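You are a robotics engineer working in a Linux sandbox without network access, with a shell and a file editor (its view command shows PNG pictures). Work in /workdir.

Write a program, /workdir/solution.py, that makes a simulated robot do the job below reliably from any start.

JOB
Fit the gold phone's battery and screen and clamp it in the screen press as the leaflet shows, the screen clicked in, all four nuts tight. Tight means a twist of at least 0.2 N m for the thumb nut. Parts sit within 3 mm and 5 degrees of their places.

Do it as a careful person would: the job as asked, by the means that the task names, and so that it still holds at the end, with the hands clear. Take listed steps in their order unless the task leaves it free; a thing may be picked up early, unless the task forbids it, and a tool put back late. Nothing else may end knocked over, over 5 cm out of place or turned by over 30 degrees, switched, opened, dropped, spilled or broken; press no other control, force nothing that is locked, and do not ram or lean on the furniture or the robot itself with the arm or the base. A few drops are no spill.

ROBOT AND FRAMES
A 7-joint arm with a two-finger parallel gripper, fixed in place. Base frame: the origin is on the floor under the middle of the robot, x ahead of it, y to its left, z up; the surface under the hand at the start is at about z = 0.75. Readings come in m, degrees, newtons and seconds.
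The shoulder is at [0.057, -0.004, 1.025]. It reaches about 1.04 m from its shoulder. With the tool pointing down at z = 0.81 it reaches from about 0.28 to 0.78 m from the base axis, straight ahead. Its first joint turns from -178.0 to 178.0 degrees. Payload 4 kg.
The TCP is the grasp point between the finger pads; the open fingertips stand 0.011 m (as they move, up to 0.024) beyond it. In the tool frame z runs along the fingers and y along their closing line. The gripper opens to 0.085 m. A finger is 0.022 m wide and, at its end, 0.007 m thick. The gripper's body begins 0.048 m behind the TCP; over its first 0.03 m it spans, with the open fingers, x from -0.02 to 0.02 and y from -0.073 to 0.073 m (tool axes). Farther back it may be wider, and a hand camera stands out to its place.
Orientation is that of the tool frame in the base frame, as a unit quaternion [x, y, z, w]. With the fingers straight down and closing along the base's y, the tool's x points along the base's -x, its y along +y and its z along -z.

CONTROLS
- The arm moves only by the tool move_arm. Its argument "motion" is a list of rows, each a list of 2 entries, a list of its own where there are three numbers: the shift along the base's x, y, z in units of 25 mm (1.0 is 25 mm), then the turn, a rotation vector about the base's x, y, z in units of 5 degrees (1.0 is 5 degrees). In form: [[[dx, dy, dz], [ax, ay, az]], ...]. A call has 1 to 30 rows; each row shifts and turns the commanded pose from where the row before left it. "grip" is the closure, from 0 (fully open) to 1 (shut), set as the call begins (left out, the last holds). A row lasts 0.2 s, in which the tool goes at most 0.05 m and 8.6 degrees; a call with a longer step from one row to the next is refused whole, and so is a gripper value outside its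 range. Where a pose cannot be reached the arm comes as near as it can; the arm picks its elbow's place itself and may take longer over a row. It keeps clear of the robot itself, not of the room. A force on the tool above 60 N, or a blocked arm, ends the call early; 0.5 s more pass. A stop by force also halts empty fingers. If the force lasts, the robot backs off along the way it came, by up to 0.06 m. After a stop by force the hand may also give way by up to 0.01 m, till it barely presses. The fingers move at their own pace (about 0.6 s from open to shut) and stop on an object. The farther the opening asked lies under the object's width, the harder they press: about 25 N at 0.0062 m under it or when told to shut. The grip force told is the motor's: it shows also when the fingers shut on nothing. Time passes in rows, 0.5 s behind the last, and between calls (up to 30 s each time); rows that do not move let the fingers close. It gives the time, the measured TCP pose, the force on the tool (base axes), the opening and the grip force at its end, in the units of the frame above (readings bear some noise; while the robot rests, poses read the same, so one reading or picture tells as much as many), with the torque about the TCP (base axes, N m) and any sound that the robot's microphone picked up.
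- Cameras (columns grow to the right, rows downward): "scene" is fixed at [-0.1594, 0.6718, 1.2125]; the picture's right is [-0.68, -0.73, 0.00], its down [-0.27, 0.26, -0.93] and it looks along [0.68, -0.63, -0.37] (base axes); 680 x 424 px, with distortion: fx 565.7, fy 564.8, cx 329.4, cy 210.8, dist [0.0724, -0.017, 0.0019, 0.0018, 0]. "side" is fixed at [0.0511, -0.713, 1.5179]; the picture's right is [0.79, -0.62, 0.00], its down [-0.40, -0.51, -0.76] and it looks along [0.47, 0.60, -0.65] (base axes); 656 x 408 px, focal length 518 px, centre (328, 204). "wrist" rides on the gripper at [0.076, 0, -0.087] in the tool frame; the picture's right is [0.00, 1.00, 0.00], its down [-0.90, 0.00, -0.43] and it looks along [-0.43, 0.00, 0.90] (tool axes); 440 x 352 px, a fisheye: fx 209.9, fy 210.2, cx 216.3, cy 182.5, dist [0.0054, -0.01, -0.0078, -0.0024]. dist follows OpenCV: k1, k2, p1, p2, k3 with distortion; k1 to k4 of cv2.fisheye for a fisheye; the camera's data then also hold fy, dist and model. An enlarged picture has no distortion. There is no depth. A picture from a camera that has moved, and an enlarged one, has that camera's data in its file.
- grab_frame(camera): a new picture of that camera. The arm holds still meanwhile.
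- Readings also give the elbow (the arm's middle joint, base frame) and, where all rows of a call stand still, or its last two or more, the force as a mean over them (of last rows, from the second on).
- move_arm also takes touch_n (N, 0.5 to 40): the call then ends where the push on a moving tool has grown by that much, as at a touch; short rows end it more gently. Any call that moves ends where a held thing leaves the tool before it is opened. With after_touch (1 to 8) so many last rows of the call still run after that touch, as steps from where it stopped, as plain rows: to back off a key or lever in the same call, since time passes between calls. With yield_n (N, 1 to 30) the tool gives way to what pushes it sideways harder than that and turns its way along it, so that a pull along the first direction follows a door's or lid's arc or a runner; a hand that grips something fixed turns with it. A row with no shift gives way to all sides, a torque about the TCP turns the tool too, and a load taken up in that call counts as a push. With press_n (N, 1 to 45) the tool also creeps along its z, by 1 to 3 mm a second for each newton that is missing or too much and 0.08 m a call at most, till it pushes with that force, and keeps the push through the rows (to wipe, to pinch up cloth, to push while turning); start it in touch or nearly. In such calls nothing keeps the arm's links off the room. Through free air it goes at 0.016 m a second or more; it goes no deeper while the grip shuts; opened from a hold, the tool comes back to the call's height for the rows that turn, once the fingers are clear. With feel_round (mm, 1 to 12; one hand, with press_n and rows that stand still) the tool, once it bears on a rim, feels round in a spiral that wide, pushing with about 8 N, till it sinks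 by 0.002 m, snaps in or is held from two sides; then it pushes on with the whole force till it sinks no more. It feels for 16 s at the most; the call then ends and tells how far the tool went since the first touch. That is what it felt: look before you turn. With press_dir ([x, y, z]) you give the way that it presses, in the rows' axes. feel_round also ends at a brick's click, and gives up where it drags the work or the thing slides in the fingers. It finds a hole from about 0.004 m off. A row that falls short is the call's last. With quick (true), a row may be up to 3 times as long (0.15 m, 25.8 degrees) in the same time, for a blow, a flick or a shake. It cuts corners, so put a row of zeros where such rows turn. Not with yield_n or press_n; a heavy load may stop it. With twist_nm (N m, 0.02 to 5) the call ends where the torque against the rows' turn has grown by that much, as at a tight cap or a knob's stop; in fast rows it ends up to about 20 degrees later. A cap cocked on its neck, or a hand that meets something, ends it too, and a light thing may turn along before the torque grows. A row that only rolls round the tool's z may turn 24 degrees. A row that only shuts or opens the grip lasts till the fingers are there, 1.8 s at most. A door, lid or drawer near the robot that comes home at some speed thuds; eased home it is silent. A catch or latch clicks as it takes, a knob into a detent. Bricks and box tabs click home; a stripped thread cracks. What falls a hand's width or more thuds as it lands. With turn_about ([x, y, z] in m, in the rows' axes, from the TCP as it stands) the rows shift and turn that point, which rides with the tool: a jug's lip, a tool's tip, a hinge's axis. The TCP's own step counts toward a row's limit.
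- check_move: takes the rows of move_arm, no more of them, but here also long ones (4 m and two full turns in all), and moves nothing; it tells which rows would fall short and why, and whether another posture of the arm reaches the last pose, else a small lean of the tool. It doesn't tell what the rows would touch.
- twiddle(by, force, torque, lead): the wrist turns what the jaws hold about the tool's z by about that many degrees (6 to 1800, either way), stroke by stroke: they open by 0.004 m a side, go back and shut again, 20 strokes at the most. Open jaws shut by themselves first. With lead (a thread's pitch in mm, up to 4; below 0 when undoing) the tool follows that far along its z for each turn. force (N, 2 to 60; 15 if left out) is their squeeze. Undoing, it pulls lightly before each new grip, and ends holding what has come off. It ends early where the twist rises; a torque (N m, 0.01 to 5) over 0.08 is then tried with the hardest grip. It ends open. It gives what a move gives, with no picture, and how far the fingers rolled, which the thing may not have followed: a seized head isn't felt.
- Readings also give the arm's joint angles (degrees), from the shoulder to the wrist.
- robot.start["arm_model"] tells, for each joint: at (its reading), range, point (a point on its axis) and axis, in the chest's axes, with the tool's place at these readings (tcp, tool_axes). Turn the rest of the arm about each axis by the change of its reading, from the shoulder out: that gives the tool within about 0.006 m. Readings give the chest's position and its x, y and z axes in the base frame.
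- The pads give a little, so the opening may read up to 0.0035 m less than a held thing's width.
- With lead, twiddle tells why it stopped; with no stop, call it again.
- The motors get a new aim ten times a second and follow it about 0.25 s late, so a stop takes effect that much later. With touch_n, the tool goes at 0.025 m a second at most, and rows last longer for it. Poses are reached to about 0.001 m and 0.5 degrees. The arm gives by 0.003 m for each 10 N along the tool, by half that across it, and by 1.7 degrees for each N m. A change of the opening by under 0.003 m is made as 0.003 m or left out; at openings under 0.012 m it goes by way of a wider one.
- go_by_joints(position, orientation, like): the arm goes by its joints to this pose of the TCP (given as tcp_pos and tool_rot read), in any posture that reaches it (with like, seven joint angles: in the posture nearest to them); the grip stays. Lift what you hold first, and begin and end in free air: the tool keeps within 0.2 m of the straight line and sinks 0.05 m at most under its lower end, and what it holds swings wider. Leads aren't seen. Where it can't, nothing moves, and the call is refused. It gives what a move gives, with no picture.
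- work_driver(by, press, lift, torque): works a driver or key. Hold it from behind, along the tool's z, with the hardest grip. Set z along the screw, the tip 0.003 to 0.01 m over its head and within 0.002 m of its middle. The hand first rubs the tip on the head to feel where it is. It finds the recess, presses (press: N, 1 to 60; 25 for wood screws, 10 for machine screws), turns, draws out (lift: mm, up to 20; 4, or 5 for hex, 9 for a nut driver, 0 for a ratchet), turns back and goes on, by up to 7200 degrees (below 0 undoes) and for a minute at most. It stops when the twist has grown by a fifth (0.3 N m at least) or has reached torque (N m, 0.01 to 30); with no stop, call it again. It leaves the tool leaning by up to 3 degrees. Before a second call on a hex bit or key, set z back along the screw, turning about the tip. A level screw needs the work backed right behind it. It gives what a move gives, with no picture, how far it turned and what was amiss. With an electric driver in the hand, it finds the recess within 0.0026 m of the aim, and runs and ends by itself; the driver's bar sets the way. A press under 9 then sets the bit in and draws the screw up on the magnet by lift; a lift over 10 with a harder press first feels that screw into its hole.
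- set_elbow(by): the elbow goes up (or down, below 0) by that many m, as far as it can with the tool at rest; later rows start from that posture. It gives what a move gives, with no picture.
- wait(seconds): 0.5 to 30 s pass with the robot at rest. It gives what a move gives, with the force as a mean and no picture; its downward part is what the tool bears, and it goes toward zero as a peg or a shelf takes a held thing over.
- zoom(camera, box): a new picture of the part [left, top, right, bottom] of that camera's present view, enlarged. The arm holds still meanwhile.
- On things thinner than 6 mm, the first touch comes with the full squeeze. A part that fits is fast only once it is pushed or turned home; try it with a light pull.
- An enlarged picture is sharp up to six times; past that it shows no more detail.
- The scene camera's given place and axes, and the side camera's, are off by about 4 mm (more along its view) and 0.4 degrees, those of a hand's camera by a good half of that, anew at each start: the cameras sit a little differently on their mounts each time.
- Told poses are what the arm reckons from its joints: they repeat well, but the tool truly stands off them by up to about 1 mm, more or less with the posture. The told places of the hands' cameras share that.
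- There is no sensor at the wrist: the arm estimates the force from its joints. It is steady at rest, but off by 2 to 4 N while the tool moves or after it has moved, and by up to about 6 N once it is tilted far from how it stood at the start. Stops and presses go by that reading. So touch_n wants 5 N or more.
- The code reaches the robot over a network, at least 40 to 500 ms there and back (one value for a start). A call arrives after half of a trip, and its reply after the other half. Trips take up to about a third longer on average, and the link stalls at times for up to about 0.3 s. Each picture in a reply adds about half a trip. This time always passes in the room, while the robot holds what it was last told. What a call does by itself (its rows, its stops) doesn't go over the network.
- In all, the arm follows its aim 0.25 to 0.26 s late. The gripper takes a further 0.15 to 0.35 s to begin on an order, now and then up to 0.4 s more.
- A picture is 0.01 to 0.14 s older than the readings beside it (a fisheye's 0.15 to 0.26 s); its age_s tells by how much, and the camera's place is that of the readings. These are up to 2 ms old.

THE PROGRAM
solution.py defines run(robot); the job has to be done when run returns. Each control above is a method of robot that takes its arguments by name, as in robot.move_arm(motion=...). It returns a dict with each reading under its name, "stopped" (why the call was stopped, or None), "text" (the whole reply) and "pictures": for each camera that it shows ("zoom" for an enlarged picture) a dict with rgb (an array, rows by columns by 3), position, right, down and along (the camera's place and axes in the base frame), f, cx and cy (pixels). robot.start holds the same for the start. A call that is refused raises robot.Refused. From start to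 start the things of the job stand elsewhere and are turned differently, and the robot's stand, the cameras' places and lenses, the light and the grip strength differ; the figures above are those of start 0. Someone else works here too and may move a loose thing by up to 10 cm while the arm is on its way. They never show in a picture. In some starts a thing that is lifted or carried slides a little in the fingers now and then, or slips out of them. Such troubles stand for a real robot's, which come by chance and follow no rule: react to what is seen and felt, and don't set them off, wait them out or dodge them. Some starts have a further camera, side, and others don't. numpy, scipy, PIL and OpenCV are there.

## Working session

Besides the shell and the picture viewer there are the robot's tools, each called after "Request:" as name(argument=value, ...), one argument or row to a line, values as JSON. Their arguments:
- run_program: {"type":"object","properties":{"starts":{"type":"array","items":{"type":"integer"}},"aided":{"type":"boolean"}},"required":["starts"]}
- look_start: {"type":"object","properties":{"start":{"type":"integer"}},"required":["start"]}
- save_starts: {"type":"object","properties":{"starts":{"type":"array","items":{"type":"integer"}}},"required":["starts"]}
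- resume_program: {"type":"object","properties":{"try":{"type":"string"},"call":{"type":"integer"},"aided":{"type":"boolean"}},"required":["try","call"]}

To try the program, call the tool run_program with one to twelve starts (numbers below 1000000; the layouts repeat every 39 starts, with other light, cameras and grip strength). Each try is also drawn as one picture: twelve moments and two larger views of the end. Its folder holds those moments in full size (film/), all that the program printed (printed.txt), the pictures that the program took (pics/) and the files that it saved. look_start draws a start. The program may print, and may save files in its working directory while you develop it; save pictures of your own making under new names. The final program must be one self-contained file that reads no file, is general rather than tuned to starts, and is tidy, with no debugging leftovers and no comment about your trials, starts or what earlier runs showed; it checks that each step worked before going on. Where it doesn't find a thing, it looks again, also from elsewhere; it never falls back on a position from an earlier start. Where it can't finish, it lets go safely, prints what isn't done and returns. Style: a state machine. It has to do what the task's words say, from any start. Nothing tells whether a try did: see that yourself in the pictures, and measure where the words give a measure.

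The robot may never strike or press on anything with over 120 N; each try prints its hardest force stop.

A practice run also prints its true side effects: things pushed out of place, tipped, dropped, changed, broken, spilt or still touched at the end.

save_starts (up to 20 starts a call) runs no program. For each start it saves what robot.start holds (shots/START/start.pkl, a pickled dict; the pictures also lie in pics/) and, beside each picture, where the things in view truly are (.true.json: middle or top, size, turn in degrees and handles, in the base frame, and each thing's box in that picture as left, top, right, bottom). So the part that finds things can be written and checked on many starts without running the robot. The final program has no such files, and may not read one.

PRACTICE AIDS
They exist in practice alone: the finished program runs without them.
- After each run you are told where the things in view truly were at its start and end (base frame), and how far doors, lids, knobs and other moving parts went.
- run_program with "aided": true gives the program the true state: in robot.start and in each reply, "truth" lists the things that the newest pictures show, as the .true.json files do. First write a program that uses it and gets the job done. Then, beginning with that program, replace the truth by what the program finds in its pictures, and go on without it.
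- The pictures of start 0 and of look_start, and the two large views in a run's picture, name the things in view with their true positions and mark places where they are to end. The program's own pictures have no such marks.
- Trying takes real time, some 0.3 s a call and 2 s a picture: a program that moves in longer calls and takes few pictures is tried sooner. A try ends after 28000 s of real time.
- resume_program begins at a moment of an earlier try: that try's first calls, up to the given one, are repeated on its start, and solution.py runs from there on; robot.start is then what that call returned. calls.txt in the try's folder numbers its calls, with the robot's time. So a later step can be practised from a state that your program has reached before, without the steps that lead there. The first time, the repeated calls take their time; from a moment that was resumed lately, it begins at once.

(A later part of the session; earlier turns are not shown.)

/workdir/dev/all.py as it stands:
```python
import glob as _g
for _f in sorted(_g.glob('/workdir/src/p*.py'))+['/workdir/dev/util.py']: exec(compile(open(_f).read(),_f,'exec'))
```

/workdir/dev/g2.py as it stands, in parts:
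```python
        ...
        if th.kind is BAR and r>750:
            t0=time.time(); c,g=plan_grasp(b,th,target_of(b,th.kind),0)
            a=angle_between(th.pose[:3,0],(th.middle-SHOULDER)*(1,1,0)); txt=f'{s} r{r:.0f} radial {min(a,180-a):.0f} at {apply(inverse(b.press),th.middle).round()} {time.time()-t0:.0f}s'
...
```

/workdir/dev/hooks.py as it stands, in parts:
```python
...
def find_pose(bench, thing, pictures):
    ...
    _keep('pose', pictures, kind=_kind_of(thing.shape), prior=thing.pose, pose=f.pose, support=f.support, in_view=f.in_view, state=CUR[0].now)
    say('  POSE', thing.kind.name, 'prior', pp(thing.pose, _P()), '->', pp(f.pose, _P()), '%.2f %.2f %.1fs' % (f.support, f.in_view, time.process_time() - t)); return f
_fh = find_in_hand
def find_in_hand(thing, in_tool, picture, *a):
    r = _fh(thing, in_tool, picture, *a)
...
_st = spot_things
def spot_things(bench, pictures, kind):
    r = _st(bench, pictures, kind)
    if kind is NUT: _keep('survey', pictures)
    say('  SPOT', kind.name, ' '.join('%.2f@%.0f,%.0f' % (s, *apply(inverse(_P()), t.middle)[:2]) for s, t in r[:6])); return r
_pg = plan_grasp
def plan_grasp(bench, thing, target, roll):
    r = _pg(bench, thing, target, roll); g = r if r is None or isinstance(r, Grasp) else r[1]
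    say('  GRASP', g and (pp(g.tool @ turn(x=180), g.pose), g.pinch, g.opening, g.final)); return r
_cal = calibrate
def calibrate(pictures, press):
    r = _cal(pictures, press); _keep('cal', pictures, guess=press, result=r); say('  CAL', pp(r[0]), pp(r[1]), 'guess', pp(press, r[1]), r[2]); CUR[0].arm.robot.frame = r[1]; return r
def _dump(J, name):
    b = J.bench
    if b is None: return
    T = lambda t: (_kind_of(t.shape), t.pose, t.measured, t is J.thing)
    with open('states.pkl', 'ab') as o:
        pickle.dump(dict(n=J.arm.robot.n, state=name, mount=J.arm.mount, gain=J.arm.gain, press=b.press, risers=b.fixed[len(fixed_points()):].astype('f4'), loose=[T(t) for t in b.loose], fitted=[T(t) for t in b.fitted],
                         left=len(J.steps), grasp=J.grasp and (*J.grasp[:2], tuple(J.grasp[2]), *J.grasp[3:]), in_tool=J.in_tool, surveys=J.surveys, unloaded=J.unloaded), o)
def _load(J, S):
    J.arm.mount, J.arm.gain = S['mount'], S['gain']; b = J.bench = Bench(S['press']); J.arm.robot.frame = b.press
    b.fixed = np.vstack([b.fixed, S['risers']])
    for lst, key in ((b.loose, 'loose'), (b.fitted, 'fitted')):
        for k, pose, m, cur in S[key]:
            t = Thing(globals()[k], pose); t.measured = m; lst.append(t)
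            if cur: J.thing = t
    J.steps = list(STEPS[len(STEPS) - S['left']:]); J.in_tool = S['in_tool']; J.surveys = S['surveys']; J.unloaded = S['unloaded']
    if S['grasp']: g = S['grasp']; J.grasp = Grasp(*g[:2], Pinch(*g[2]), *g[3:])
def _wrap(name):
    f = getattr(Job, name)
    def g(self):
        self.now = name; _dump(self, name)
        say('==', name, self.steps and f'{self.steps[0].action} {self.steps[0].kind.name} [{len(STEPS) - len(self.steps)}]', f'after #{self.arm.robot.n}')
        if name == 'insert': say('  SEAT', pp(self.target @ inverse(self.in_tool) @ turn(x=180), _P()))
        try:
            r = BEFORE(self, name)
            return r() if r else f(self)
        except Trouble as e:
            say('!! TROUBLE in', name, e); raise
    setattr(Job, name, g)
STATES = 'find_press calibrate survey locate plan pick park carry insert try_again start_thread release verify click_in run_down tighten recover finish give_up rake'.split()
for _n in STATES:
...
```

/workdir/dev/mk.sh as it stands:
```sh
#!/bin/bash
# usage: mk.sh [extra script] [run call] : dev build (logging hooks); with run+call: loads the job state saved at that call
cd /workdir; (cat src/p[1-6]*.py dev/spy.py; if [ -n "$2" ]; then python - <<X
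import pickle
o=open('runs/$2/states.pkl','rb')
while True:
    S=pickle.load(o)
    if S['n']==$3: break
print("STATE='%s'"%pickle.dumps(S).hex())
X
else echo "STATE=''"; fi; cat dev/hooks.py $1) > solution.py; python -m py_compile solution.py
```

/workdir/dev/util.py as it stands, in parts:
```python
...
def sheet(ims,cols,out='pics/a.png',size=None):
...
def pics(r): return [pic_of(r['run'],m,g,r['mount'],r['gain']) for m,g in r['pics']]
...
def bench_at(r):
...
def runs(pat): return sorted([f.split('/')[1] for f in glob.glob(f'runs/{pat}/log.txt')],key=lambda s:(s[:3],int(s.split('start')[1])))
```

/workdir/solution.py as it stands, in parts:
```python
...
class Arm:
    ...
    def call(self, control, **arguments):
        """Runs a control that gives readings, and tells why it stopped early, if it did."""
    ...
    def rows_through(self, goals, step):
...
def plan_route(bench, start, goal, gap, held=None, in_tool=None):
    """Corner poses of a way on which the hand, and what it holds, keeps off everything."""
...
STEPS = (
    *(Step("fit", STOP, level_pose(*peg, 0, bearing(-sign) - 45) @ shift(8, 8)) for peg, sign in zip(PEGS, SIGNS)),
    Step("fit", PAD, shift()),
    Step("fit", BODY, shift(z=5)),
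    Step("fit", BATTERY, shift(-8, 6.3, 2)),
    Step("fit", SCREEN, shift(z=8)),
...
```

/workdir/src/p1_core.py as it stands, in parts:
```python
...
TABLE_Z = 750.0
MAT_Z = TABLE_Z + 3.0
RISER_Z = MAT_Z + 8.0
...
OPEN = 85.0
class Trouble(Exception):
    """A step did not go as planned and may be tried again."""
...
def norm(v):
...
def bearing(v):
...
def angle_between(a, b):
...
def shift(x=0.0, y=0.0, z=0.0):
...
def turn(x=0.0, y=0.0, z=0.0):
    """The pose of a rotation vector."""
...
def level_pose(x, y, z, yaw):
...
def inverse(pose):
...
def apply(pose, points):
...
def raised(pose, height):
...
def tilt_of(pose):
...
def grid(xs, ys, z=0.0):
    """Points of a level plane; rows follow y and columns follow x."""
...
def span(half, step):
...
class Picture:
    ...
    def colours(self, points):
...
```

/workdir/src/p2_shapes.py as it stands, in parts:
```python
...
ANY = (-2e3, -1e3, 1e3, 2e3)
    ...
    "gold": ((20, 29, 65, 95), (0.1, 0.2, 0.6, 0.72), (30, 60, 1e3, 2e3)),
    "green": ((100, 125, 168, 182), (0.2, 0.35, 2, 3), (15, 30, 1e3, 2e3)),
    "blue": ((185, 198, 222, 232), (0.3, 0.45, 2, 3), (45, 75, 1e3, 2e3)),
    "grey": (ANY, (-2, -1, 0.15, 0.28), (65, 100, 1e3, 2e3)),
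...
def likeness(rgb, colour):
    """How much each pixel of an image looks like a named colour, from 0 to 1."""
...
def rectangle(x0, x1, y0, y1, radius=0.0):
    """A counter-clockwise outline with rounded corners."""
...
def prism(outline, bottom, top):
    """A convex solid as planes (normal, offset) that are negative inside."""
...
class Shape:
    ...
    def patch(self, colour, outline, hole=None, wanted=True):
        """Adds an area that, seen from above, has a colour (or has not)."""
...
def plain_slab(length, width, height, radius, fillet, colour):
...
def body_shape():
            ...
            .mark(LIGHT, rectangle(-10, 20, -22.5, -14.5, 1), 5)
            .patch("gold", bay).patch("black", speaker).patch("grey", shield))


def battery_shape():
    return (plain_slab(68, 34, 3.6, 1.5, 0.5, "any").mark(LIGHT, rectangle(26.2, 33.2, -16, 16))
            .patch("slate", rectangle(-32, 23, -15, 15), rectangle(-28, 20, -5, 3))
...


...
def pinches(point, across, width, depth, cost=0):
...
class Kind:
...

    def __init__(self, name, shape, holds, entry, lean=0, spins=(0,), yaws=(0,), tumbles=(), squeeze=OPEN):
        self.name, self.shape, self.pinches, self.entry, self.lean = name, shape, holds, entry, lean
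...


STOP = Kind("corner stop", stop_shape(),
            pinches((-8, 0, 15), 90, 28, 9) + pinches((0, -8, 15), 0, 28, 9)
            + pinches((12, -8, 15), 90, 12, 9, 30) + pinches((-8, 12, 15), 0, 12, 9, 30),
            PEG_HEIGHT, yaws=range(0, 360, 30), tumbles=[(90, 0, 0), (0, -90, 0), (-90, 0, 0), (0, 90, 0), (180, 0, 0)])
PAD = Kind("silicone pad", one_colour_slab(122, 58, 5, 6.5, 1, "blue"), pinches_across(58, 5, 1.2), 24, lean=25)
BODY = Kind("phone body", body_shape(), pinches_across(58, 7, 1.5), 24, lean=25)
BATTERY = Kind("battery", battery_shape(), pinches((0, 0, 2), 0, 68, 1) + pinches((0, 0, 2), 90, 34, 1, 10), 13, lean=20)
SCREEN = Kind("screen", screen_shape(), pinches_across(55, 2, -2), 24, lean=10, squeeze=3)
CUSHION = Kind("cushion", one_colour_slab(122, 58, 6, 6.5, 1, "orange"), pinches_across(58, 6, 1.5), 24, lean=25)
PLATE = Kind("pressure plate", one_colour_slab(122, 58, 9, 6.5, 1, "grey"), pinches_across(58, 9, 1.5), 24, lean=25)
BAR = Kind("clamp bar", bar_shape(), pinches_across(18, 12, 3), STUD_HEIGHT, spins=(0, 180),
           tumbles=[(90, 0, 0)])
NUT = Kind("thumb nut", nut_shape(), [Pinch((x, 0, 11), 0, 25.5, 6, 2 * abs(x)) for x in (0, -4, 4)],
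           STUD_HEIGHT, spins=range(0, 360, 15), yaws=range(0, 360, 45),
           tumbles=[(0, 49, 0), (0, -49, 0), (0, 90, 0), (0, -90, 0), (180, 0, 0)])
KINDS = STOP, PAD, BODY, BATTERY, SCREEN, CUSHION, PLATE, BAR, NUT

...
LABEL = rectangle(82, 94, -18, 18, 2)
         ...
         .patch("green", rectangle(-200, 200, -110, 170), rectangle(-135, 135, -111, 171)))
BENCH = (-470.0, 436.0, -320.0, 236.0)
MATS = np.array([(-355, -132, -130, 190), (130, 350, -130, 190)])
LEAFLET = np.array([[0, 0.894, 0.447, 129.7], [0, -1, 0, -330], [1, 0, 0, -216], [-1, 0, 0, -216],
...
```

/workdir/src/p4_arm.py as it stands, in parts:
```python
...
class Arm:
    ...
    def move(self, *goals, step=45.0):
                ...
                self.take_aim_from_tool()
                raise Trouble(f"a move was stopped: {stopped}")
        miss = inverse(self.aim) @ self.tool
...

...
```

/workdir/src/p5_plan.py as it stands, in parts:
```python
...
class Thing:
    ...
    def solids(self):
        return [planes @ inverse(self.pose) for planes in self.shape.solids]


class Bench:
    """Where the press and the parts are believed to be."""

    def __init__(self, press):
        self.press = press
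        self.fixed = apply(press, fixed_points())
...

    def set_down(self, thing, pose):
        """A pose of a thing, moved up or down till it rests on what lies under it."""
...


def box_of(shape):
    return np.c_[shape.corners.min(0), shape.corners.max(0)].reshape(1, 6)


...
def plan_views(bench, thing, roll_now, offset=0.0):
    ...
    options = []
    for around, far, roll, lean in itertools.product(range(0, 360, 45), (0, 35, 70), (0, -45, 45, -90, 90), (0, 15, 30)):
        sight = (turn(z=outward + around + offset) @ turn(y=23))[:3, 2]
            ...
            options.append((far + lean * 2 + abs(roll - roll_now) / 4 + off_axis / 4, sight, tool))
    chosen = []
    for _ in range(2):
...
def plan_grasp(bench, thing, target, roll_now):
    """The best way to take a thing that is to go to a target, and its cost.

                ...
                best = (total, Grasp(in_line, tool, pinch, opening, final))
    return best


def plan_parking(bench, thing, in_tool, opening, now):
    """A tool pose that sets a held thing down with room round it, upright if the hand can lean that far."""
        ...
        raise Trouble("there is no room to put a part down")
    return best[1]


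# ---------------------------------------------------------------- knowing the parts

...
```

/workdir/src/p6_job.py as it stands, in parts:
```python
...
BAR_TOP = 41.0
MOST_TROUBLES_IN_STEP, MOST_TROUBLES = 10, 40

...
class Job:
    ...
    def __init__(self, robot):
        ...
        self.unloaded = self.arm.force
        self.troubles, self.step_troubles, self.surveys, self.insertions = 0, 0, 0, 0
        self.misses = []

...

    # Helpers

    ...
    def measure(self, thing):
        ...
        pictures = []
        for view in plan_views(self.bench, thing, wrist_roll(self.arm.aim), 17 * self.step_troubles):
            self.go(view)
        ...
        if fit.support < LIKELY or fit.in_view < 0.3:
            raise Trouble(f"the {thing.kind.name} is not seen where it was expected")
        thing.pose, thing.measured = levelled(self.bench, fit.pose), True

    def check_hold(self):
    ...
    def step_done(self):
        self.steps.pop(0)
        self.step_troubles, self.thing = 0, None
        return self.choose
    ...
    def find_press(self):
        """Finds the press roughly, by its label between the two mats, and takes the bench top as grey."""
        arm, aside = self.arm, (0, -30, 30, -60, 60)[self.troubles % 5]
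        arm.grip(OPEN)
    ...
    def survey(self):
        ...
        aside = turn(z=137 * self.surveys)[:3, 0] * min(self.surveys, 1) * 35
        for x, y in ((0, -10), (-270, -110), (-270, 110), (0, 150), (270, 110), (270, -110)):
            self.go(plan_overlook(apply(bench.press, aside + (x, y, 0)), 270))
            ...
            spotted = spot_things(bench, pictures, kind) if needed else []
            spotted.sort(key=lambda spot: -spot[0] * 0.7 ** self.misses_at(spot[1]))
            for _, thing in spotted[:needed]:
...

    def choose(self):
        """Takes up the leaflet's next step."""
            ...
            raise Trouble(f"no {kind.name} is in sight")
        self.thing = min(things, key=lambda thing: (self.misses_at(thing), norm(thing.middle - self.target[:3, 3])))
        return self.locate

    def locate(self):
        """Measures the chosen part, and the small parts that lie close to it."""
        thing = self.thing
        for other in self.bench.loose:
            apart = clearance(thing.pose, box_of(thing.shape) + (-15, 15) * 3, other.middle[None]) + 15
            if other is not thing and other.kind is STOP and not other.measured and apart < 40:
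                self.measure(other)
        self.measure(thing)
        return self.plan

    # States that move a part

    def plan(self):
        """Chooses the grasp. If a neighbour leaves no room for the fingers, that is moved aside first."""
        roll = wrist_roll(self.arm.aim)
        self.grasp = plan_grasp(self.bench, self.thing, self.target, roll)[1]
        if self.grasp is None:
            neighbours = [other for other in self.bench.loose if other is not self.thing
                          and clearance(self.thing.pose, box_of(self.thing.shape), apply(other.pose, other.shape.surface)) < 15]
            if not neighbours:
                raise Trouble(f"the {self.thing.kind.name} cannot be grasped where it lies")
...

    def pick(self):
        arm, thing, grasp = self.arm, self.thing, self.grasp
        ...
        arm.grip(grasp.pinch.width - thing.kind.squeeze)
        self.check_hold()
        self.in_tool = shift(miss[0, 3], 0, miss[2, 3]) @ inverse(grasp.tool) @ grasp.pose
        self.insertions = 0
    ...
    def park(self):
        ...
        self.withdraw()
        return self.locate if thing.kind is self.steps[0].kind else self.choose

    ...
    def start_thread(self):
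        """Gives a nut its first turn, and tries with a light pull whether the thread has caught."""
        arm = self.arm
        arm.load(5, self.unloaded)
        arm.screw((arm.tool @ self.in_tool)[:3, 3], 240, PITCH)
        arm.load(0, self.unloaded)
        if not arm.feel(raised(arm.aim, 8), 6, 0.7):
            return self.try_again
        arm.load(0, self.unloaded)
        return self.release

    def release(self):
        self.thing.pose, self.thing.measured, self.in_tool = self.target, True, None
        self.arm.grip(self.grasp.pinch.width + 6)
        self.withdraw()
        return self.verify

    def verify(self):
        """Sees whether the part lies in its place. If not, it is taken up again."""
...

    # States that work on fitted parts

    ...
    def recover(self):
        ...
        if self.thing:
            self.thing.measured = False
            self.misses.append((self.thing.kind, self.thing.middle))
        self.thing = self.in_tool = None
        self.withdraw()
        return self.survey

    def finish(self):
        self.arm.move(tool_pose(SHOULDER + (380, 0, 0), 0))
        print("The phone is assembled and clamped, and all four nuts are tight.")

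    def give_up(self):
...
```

```bash
cd /workdir && cat > dev/ed.py <<'E'
def sub(f,*pairs):
    p='/workdir/src/'+[x for x in __import__('os').listdir('/workdir/src') if x.startswith(f)][0]; s=open(p).read()
    for a,b in zip(pairs[::2],pairs[1::2]):
        if isinstance(a,tuple):
            i=s.index(a[0]); j=s.index(a[1],i) if a[1] else len(s); s=s[:i]+b+s[j:]
        else:
            assert s.count(a)==1,(s.count(a),a); s=s.replace(a,b)
    open(p,'w').write(s)
E
python - <<'E'
exec(open('/workdir/dev/ed.py').read())
sub('p2','plain_slab(68, 34, 3.6,','plain_slab(68, 34, 4,',
 '"blue": ((185, 198, 222, 232), (0.3, 0.45, 2, 3), (45, 75, 1e3, 2e3))','"blue": ((185, 198, 222, 232), (0.3, 0.45, 2, 3), (25, 50, 1e3, 2e3))',
 '.patch("gold", bay).patch("black", speaker).patch("grey", shield))','.patch("gold", bay).patch("black", speaker).patch("grey", shield)\n            .patch("green", rectangle(23, 41, -22, -15)))',
 'BENCH = (-470.0, 436.0, -320.0, 236.0)','BENCH = np.array([-450.0, 420.0, -300.0, 228.0])',
 'tumbles=(), squeeze=OPEN):','tumbles=(), squeeze=9):',
 'pinches((0, 0, 2), 0, 68, 1) + pinches((0, 0, 2), 90, 34, 1, 10), 13, lean=20)','pinches((0, 0, 2), 0, 68, 1.5) + pinches((0, 0, 2), 90, 34, 1.5, 10), 13,\n               lean=20, squeeze=4)',
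 'PEG_HEIGHT, yaws=range(0, 360, 30), tumbles','PEG_HEIGHT, yaws=range(0, 360, 30), squeeze=OPEN,\n            tumbles',
 '           tumbles=[(90, 0, 0)])','           tumbles=[(90, 0, 0)], squeeze=OPEN)',
 'yaws=range(0, 360, 45),\n','yaws=range(0, 360, 45), squeeze=OPEN,\n')
sub('p5',
 ('    for around, far, roll, lean in','    chosen = []'),'''    for around, far, roll, lean in itertools.product(range(0, 360, 30), (0, 35, 70), span(120, 30), (0, 15, 30, -15)):
        sight = (turn(z=outward + around + offset) @ turn(y=23))[:3, 2]
        tool = camera_at(target + sight * (140 + 0.6 * thing.shape.radius + far), outward + roll,
                         lean_toward(outward, lean))
        off_axis = angle_between((tool @ CAMERA_IN_TOOL)[:3, 2], -sight)
        if off_axis < 42 - thing.shape.radius / 10 and reachable(tool):
            cost = far + abs(lean) + abs(roll - roll_now) / 8 + off_axis * thing.shape.radius / 40
            options.append((cost, sight, tool))
''',
 ('def spot_things','def find_in_hand'),'''def spot_things(bench, pictures, kind):
    """Where things of a kind seem to lie, as (score, thing). A match on another loose part counts for less."""
    shape = kind.shape
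    blockers = [planes @ inverse(bench.press) for planes in (LEAFLET, prism(LABEL, -1, 1))]
    blockers += [planes for thing in bench.fitted if thing.kind is kind for planes in thing.solids]
    foot = RISER_Z if kind in FLAT else TABLE_Z
    plane = raised(bench.press, foot + min(shape.height, 14) - bench.press[2, 3])
    yaws = (0,) if kind in (STOP, NUT) else range(0, 360, 6) if len(shape.patches) > 2 else range(-90, 90, 6)
    spotted = []
    for score, pose in Map(pictures, plane, BENCH + (-60, 60, -20, 60), blockers).spot(shape, yaws, 0.04, 12):
        x, y, _ = apply(inverse(bench.press), pose[:3, 3])
        if BENCH[0] < x < BENCH[1] and BENCH[2] < y < BENCH[3]:
            core = apply(pose, shape.surface * 0.85)[:, :2]
            taken = any(cKDTree(apply(other.pose, other.shape.surface * 0.7)[:, :2]).query(core)[0].min() < 2
                        for other in bench.loose)
            spotted.append((score * (0.4 if taken else 1), Thing(kind, raised(pose, foot - pose[2, 3]))))
    return spotted


def find_pose(bench, thing, pictures):
    """Fits a thing to close pictures: first upright where it is believed to be, then lying in any way."""
    kind, shape, blockers = thing.kind, thing.shape, bench.blockers(thing)
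    level = level_pose(*thing.middle, bearing(thing.pose[:3, 0]))

    def attempt(rests, guesses):
        for rest, yaw in itertools.product(rests, kind.yaws):
            guesses += bench.resting(thing, level @ turn(z=yaw) @ rest @ shift(*-shape.middle))
        fit = best_fit(shape, guesses, pictures, (10, 10, 6, 8, 8, 20), blockers)
        if apply(fit.pose, shape.corners)[:, 2].min() < TABLE_Z - 2.5:
            fit.support -= 0.25
        return fit

    fits = [attempt(kind.rests[:1], [thing.pose])]
    if fits[0].support < SURE:
        slopes = [turn(x, y) for x in span(30, 15) for y in span(24, 12)] if shape.size[0] > 50 else []
        fits.append(attempt(kind.rests[1:] + slopes, []))
    return max(fits, key=lambda fit: fit.support)


def levelled(bench, thing, pose):
    """Takes the noise out of the pose of a thing that lies flat. A thin slab's roll is hard to see."""
    pitch, roll = np.abs(np.degrees(pose[2, :2]))
    if pose[2, 2] < 0 or pitch > 2.5 or roll > (6 if thing.kind in FLAT else 3):
        return pose
    x, y, z = apply(pose, thing.shape.middle) - thing.shape.middle
    level = min((TABLE_Z, MAT_Z, RISER_Z, bench.press[2, 3]), key=lambda height: abs(height + 0.5 - z))
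    return level_pose(x, y, level if abs(level + 0.5 - z) < 1.6 else z - 0.3, bearing(pose[:3, 0]))


''',
 ('    def set_down','def box_of'),'''    def resting(self, thing, pose):
        """A pose of a thing moved up or down onto the bench, and onto whatever else may lie under it."""
        corners, points = apply(pose, thing.shape.corners), self.obstacles(thing)
        away = cKDTree(apply(pose, thing.shape.surface * 0.7)[:, :2]).query(points[:, :2], distance_upper_bound=3)[0]
        floor = self.floors(corners).max()
        top = points[away < 3, 2].max(initial=floor)
        return [raised(pose, z - corners[:, 2].min()) for z in np.linspace(top, floor, int((top - floor) / 12 + 1.6))]


''',
 "    return best\n\n\ndef plan_parking","    return best[1]\n\n\ndef plan_parking",
 "that is to go to a target, and its cost.","that is to go to a target, or None.")
sub('p2','KINDS = STOP, PAD, BODY, BATTERY, SCREEN, CUSHION, PLATE, BAR, NUT','''FLAT = PAD, BODY, BATTERY, SCREEN, CUSHION, PLATE
KINDS = PAD, CUSHION, STOP, SCREEN, BODY, BAR, NUT, BATTERY, PLATE  # the most distinct come first''')
sub('p6',
 'MOST_TROUBLES_IN_STEP, MOST_TROUBLES = 10, 40','MOST_ATTEMPTS = 16  # grasps and troubles in one step',
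 ('        self.troubles, self.step_troubles','    # Helpers'),'''        self.attempts = self.surveys = self.insertions = 0
        self.phantoms = []

    def run(self):
        state = self.find_press
        while state:
            try:
                state = state() if self.attempts < MOST_ATTEMPTS else self.give_up()
            except Trouble as trouble:
                print(f"Trouble: {trouble}")
                self.attempts += 1
                state = self.recover

''',
 '17 * self.step_troubles','11 * self.attempts',
 '''            raise Trouble(f"the {thing.kind.name} is not seen where it was expected")
        thing.pose, thing.measured = levelled(self.bench, fit.pose), True
''','''            thing.measured = False
            self.phantoms.append(thing)
            raise Trouble(f"the {thing.kind.name} is not seen where it was expected")
        thing.pose, thing.measured = levelled(self.bench, thing, fit.pose), True

    def in_place(self, thing):
        offs = [inverse(self.target) @ thing.pose @ turn(z=spin) for spin in thing.kind.spins]
        turned = 0 if thing.kind is NUT else min(abs(bearing(off[:3, 0])) for off in offs)
        return norm(offs[0][:2, 3]) < 2.2 and abs(offs[0][2, 3]) < 2.3 and tilt_of(offs[0]) < 4.5 and turned < 4.5
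''',
 'self.step_troubles, self.thing = 0, None','self.attempts, self.thing = 0, None',
 '[self.troubles % 5]','[self.attempts % 5]',
 ('            spotted.sort(key','    def choose'),'''            spotted.sort(key=lambda spot: -spot[0] * 0.7 ** len(spot[1].same_among(self.phantoms, 25)))
            for _, thing in spotted[:needed]:
                if kind in FLAT and not self.surveys:
                    bench.add_riser(thing)
                thing.pose = bench.resting(thing, thing.pose)[0]
                bench.loose.append(next((old for old in thing.same_among(known, 9) if old.measured), thing))
        self.surveys += 1
        return self.choose

''',
 '''        self.thing = min(things, key=lambda thing: (self.misses_at(thing), norm(thing.middle - self.target[:3, 3])))
''','''        things.sort(key=lambda thing: norm(thing.middle - self.target[:3, 3]))
        self.thing = things[self.attempts // 3 % len(things)]
''',
 ('    def locate(self)','    # States that move'),'''    def locate(self):
        """Measures the chosen part, after any corner stop close by whose turn is not known yet."""
        thing = self.thing
        for other in self.bench.loose:
            if other is not thing and other.kind is STOP and not other.measured and thing.distance_to(other) < 20:
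                self.measure(other)
        return self.inspect

    def inspect(self):
        """Sees how the part lies. Once it lies in its place, the step is done."""
        thing = self.thing
        self.measure(thing)
        if not self.in_place(thing):
            return self.plan
        thing.pose = level_pose(*thing.pose[:2, 3], self.target[2, 3], bearing(thing.pose[:3, 0]))
        self.bench.loose.remove(thing)
        self.bench.fitted.append(thing)
        return self.step_done()

''',
 ('        roll = wrist_roll(self.arm.aim)\n','    def pick'),'''        self.attempts += 1
        thing, roll = self.thing, wrist_roll(self.arm.aim)
        self.grasp = plan_grasp(self.bench, thing, self.target, roll)
        for other in self.bench.loose:
            if self.grasp is None and other is not thing and thing.distance_to(other) < 15:
                self.thing = other
                self.measure(other)
                self.grasp = plan_grasp(self.bench, other, None, roll)
        if self.grasp is None:
            raise Trouble(f"the {thing.kind.name} cannot be grasped where it lies")
        return self.pick

''',
 'return self.locate if thing.kind is self.steps[0].kind','return self.inspect if thing.kind is self.steps[0].kind',
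 '''        self.check_hold()
        if arm.tool[2, 3] - seat[2, 3] > 4:''','''        if not arm.holds:
            return self.release
        if arm.tool[2, 3] - seat[2, 3] > (6 if kind is BATTERY else 4):''',
 ('        return self.verify\n','    # States that work on'),'        return self.inspect\n\n',
 ('        arm = self.arm\n        arm.take_aim_from_tool()\n        if self.bench is None','    def finish'),'''        arm = self.arm
        arm.settle()
        arm.take_aim_from_tool()
        if self.bench is None:
            return self.find_press
        if self.in_tool is not None and arm.holds:
            arm.move(raised(arm.aim, 10))
            return self.park
        if self.thing:
            self.thing.measured = False
        self.thing = self.in_tool = None
        arm.grip(arm.gap + 6)
        self.withdraw()
        return self.survey

''')
sub('p5','''        return [planes @ inverse(self.pose) for planes in self.shape.solids]
''','''        return [planes @ inverse(self.pose) for planes in self.shape.solids]

    def distance_to(self, other):
        return clearance(self.pose, box_of(self.shape), apply(other.pose, other.shape.surface))

    def same_among(self, things, within):
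        return [other for other in things if other.kind is self.kind and norm((other.middle - self.middle)[:2]) < within]
''')
sub('p4','raise Trouble(f"a move was stopped: {stopped}")','raise Trouble(f"a move was {stopped.split(\';\')[0]}")')
E
sed -i 's/ release verify / release inspect /' dev/hooks.py; sed -i 's/c,g=plan_grasp/c=99; g=plan_grasp/' dev/g1.py dev/g2.py
cat > dev/v5.py <<'E'
# survey replay: usage v5.py pattern
exec(open('dev/all.py').read())
N={STOP:4,NUT:4,BAR:2}
for run in runs(sys.argv[1]):
    r=[r for r in fits(run) if r['tag']=='survey'][0]; b=Bench(r['press']); P=pics(r); out=[]; t=time.time()
    for k in KINDS:
        s=sorted(spot_things(b,P,k),key=lambda s:-s[0]); n=N.get(k,1); b.loose+=[t for _,t in s[:n]]
        out.append('%s %.2f/%.2f'%(k.name.split()[-1],s[n-1][0],s[n][0] if len(s)>n else 0))
    print(run[4:],' '.join(out),'%.0fs'%(time.time()-t))
E
python dev/v5.py '015_*'
```

```text
start0 pad 0.98/0.26 cushion 0.98/0.26 stop 0.93/0.29 screen 0.80/0.25 body 0.72/0.19 bar 0.74/0.34 nut 0.91/0.45 battery 0.85/0.19 plate 0.98/0.50 22s
start6 pad 0.98/0.26 cushion 0.98/0.26 stop 0.93/0.18 screen 0.82/0.12 body 0.61/0.41 bar 0.69/0.16 nut 0.90/0.45 battery 0.86/0.19 plate 0.98/0.51 22s
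start12 pad 0.99/0.26 cushion 0.98/0.26 stop 0.95/0.27 screen 0.76/0.10 body 0.64/0.46 bar 0.40/0.36 nut 0.66/0.51 battery 0.84/0.20 plate 0.95/0.55 22s
```

```bash
cd /workdir && cat > dev/v6.py <<'E'
# mosaic: v6.py run index kinds
exec(open('dev/all.py').read())
r=[r for r in fits(sys.argv[1]) if r['tag']=='survey'][int(sys.argv[2])]; b,_=bench_at(r); b.loose=[]; P=pics(r)
m=Map(P,raised(b.press,-2),(-500,480,-260,280),step=1.0); im=m.rgb.clip(0,255).astype('u1').copy()
for k in sys.argv[3:]:
    for s,t in spot_things(b,P,globals()[k])[:6]:
        x,y,_=apply(inverse(b.press),t.middle); cv2.putText(im,'%s%.0f'%(k[:2],s*100),(int(x+500),int(y+260)),0,.4,(255,0,255),1)
sheet([im],1)
E
rm -f pics/a.png; python dev/v6.py 015_start12 0 BODY BAR NUT
```

```text
(no output)
```

View /workdir/pics/a.png

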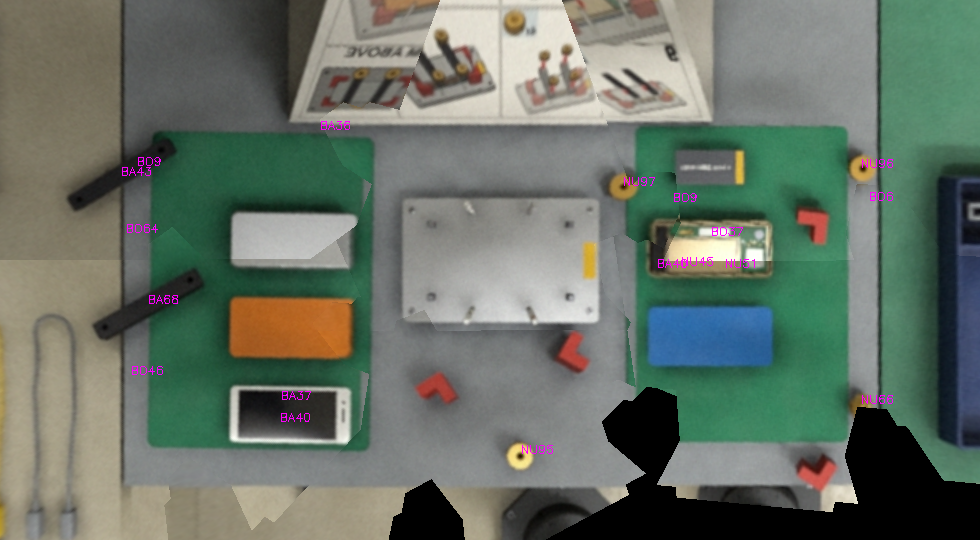

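```bash
cd /workdir && python - <<'E'
exec(open('/workdir/dev/ed.py').read())
sub('p2','.patch("gold", bay)','.patch("pale", bay)','    "green": (','    "pale": (ANY, (-2, -1, 0.5, 0.65), (70, 105, 1e3, 2e3)),\n    "green": (')
sub('p5',('    for score, pose in Map(pictures, plane','def find_pose'),'''    for score, pose in Map(pictures, plane, BENCH + (-60, 60, -20, 60), blockers).spot(shape, yaws, 0.04, 16):
        thing = Thing(kind, raised(pose, foot - pose[2, 3]))
        x, y, _ = apply(inverse(bench.press), thing.middle)
        if not (BENCH[0] < x < BENCH[1] and BENCH[2] < y < BENCH[3]):
            continue
        if kind is not STOP:
            nearest = sorted(pictures, key=lambda picture: norm(picture.eye - thing.middle))[:2]
            fits = [fit_edges(shape, thing.pose, [picture], (9, 9, 4, 1, 1, 9), (8, 5, 3, 1.5)) for picture in nearest]
            score = score ** 0.5 * max(fit.support * min(1, 1.4 * fit.in_view) for fit in fits)
        core = cKDTree(apply(pose, shape.surface * 0.85)[:, :2])
        taken = any(core.query(apply(other.pose, other.shape.surface * 0.7)[:, :2])[0].min() < 2 for other in bench.loose)
        spotted.append((score * (0.5 if taken else 1), thing))
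    return spotted


''')
sub('p6','((0, -10), (-270, -110), (-270, 110), (0, 150), (270, 110), (270, -110))','((0, -10), (-270, -80), (-270, 200), (0, 200), (270, 200), (270, -80))')
E
python dev/v5.py '015_*'
```

```text
start0 pad 0.98/0.16 cushion 0.98/0.16 stop 0.93/0.29 screen 0.86/0.06 body 0.56/0.20 bar 0.79/0.15 nut 0.54/0.16 battery 0.81/0.18 plate 0.93/0.38 24s
start6 pad 0.98/0.15 cushion 0.98/0.17 stop 0.93/0.18 screen 0.81/0.11 body 0.50/0.16 bar 0.74/0.22 nut 0.62/0.17 battery 0.81/0.09 plate 0.94/0.38 24s
start12 pad 0.96/0.21 cushion 0.97/0.19 stop 0.95/0.27 screen 0.66/0.06 body 0.17/0.16 bar 0.57/0.22 nut 0.46/0.18 battery 0.80/0.14 plate 0.94/0.27 23s
```

```bash
cd /workdir && cat > dev/v7.py <<'E'
exec(open('dev/all.py').read())
ims=[]
for run in runs('015_*'):
    r=[r for r in fits(run) if r['tag']=='survey'][0]; P=pics(r); pose=r['press']@shift(210,-11,-3); sh=BODY.shape
    for p in sorted(P,key=lambda p:norm(p.eye-pose[:3,3]))[:2]:
        o=[likeness(p.colours(apply(pose,grid(np.arange(ol[:,0].min(),ol[:,0].max()),np.arange(ol[:,1].min(),ol[:,1].max()),7))),c).mean() for c,ol,_,_ in sh.patches]
        f=fit_edges(sh,pose,[p],(9,9,4,1,1,9),(8,5,3,1.5)); print(np.round(o,2),'%.2f %.2f'%(f.support,f.in_view))
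        ims.append(p.colours(apply(pose,grid(span(70,.5),span(35,.5),7))))
sheet(ims,2)
E
rm -f pics/a.png; python dev/v7.py
```

```text
[1.   1.   1.   0.93] 0.65 0.97
[1.   1.   1.   0.93] 0.64 1.00
[1.   1.   1.   0.78] 0.63 0.94
[0.99 1.   1.   0.85] 0.63 1.00
[1.   1.   1.   0.51] 0.61 0.84
[1.   1.   1.   0.96] 0.64 1.00
```

View /workdir/pics/a.png

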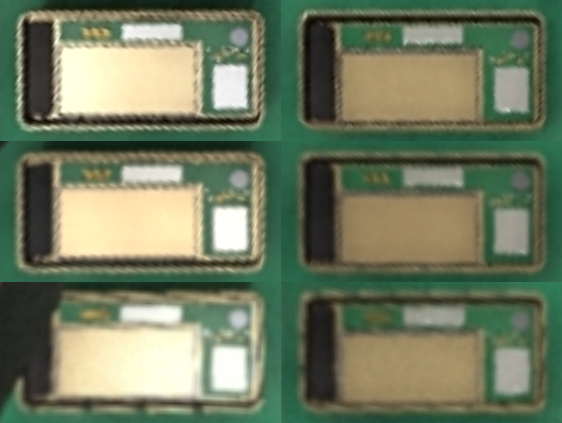

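```bash
cd /workdir && python - <<'E'
exec(open('/workdir/dev/ed.py').read())
sub('p2','.patch("pale", bay)','.patch("gold", bay)','    "pale": (ANY, (-2, -1, 0.5, 0.65), (70, 105, 1e3, 2e3)),\n','','\n            .patch("green", rectangle(23, 41, -22, -15)))',')')
sub('p6','''                if kind in FLAT and not self.surveys:
                    bench.add_riser(thing)
''','','''        thing.pose, thing.measured = levelled(self.bench, thing, fit.pose), True
''','''        thing.pose, thing.measured = levelled(self.bench, thing, fit.pose), True
        if thing.kind in FLAT and thing.pose[2, 3] == RISER_Z:
            self.bench.add_riser(thing)
''')
E
python dev/v5.py '015_*'
python - <<'E'
import pickle
print({s:round(pickle.load(open(f'/workdir/shots/{s}/start.pkl','rb'))['tcp_pos'][0],4) for s in range(20)})
E
```

```text
start0 pad 0.98/0.16 cushion 0.98/0.16 stop 0.93/0.29 screen 0.86/0.06 body 0.60/0.10 bar 0.79/0.15 nut 0.54/0.16 battery 0.81/0.18 plate 0.93/0.38 24s
start6 pad 0.98/0.15 cushion 0.98/0.17 stop 0.93/0.18 screen 0.81/0.11 body 0.61/0.08 bar 0.74/0.22 nut 0.62/0.17 battery 0.81/0.09 plate 0.94/0.38 22s
start12 pad 0.96/0.21 cushion 0.97/0.19 stop 0.95/0.27 screen 0.66/0.06 body 0.55/0.24 bar 0.57/0.22 nut 0.46/0.17 battery 0.80/0.14 plate 0.94/0.27 23s
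{0: 0.4568, 1: 0.4222, 2: 0.3875, 3: 0.5399, 4: 0.4883, 5: 0.3922, 6: 0.4537, 7: 0.4237, 8: 0.4148, 9: 0.3771, 10: 0.4495, 11: 0.4649, 12: 0.3688, 13: 0.3008, 14: 0.3358, 15: 0.3736, 16: 0.3517, 17: 0.4204, 18: 0.4402, 19: 0.4522}
```

```bash
cd /workdir && cat > dev/x_common.py <<'E'
X0 = {0: 0.4568, 1: 0.4222, 2: 0.3875, 3: 0.5399, 4: 0.4883, 5: 0.3922, 6: 0.4537, 7: 0.4237, 8: 0.4148, 9: 0.3771, 10: 0.4495, 11: 0.4649, 12: 0.3688, 13: 0.3008, 14: 0.3358, 15: 0.3736, 16: 0.3517, 17: 0.4204, 18: 0.4402, 19: 0.4522}
def which(J):
    x = J.arm.robot.start['tcp_pos'][0]; k = min(X0, key=lambda k: abs(X0[k] - x)); return k if abs(X0[k] - x) < 4e-4 else None
MOST_ATTEMPTS = 9
CAP = 2300
_print = print
def print(*a, **k):
    if 'file' in k or not str(a[0]).startswith('Trouble'): _print(*[x if 'file' in k else str(x)[:70] for x in a], **k)
DROPPED = set()
RNG = np.random.default_rng(5)
def drop(J, tilt=0):
    arm = J.arm; k = J.thing.kind
    goal = raised(J.target @ inverse(J.in_tool), J.bench.press[2, 3] + (30 if k is STOP else 62) - J.target[2, 3])
    if tilt:
        arm.move(raised(arm.aim, 25) @ turn(y=-tilt)); arm.grip(arm.gap + 10)
    else:
        rows = arm.rows_through(plan_route(J.bench, arm.aim, goal, arm.gap, J.thing, J.in_tool), 45)
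        n = max(0, int(len(rows) * RNG.uniform(0.25, 0.8)) - 2)
        if n: arm.call('move_arm', motion=rows[:n][:30])
        arm.call('move_arm', motion=rows[n:n + 4], grip=float(1 - (arm.gap + 8) / OPEN))
    raise Trouble('synthetic drop')
def BEFORE(J, name):
    if J.arm.reading['clock'] > CAP and name in ('locate', 'survey'): raise SystemExit
    return TRIAL(J, name, which(J))
E
cat > dev/x1.py <<'E'
def TRIAL(J, name, w):
    if name == 'calibrate':
        if w in (2, 7): J.steps = [s._replace(place=raised(s.place, -29)) if s.kind is BAR else s for s in STEPS if s.kind in (BAR, NUT) and s.action != 'tighten']
        if w == 4: J.steps = [s for s in STEPS if s.kind in FLAT]
        if w == 1: J.steps = list(STEPS[:4])
    if name == 'carry' and w in (1, 4, 7) and len(J.steps) not in DROPPED:
        DROPPED.add(len(J.steps)); drop(J, 50 if w == 1 and len(J.steps) < 3 else 0)
E
cat dev/x_common.py dev/x1.py > /tmp/x.py; dev/mk.sh /tmp/x.py; python -m pyflakes solution.py 2>/dev/null | head
```

```text
(no output)
```

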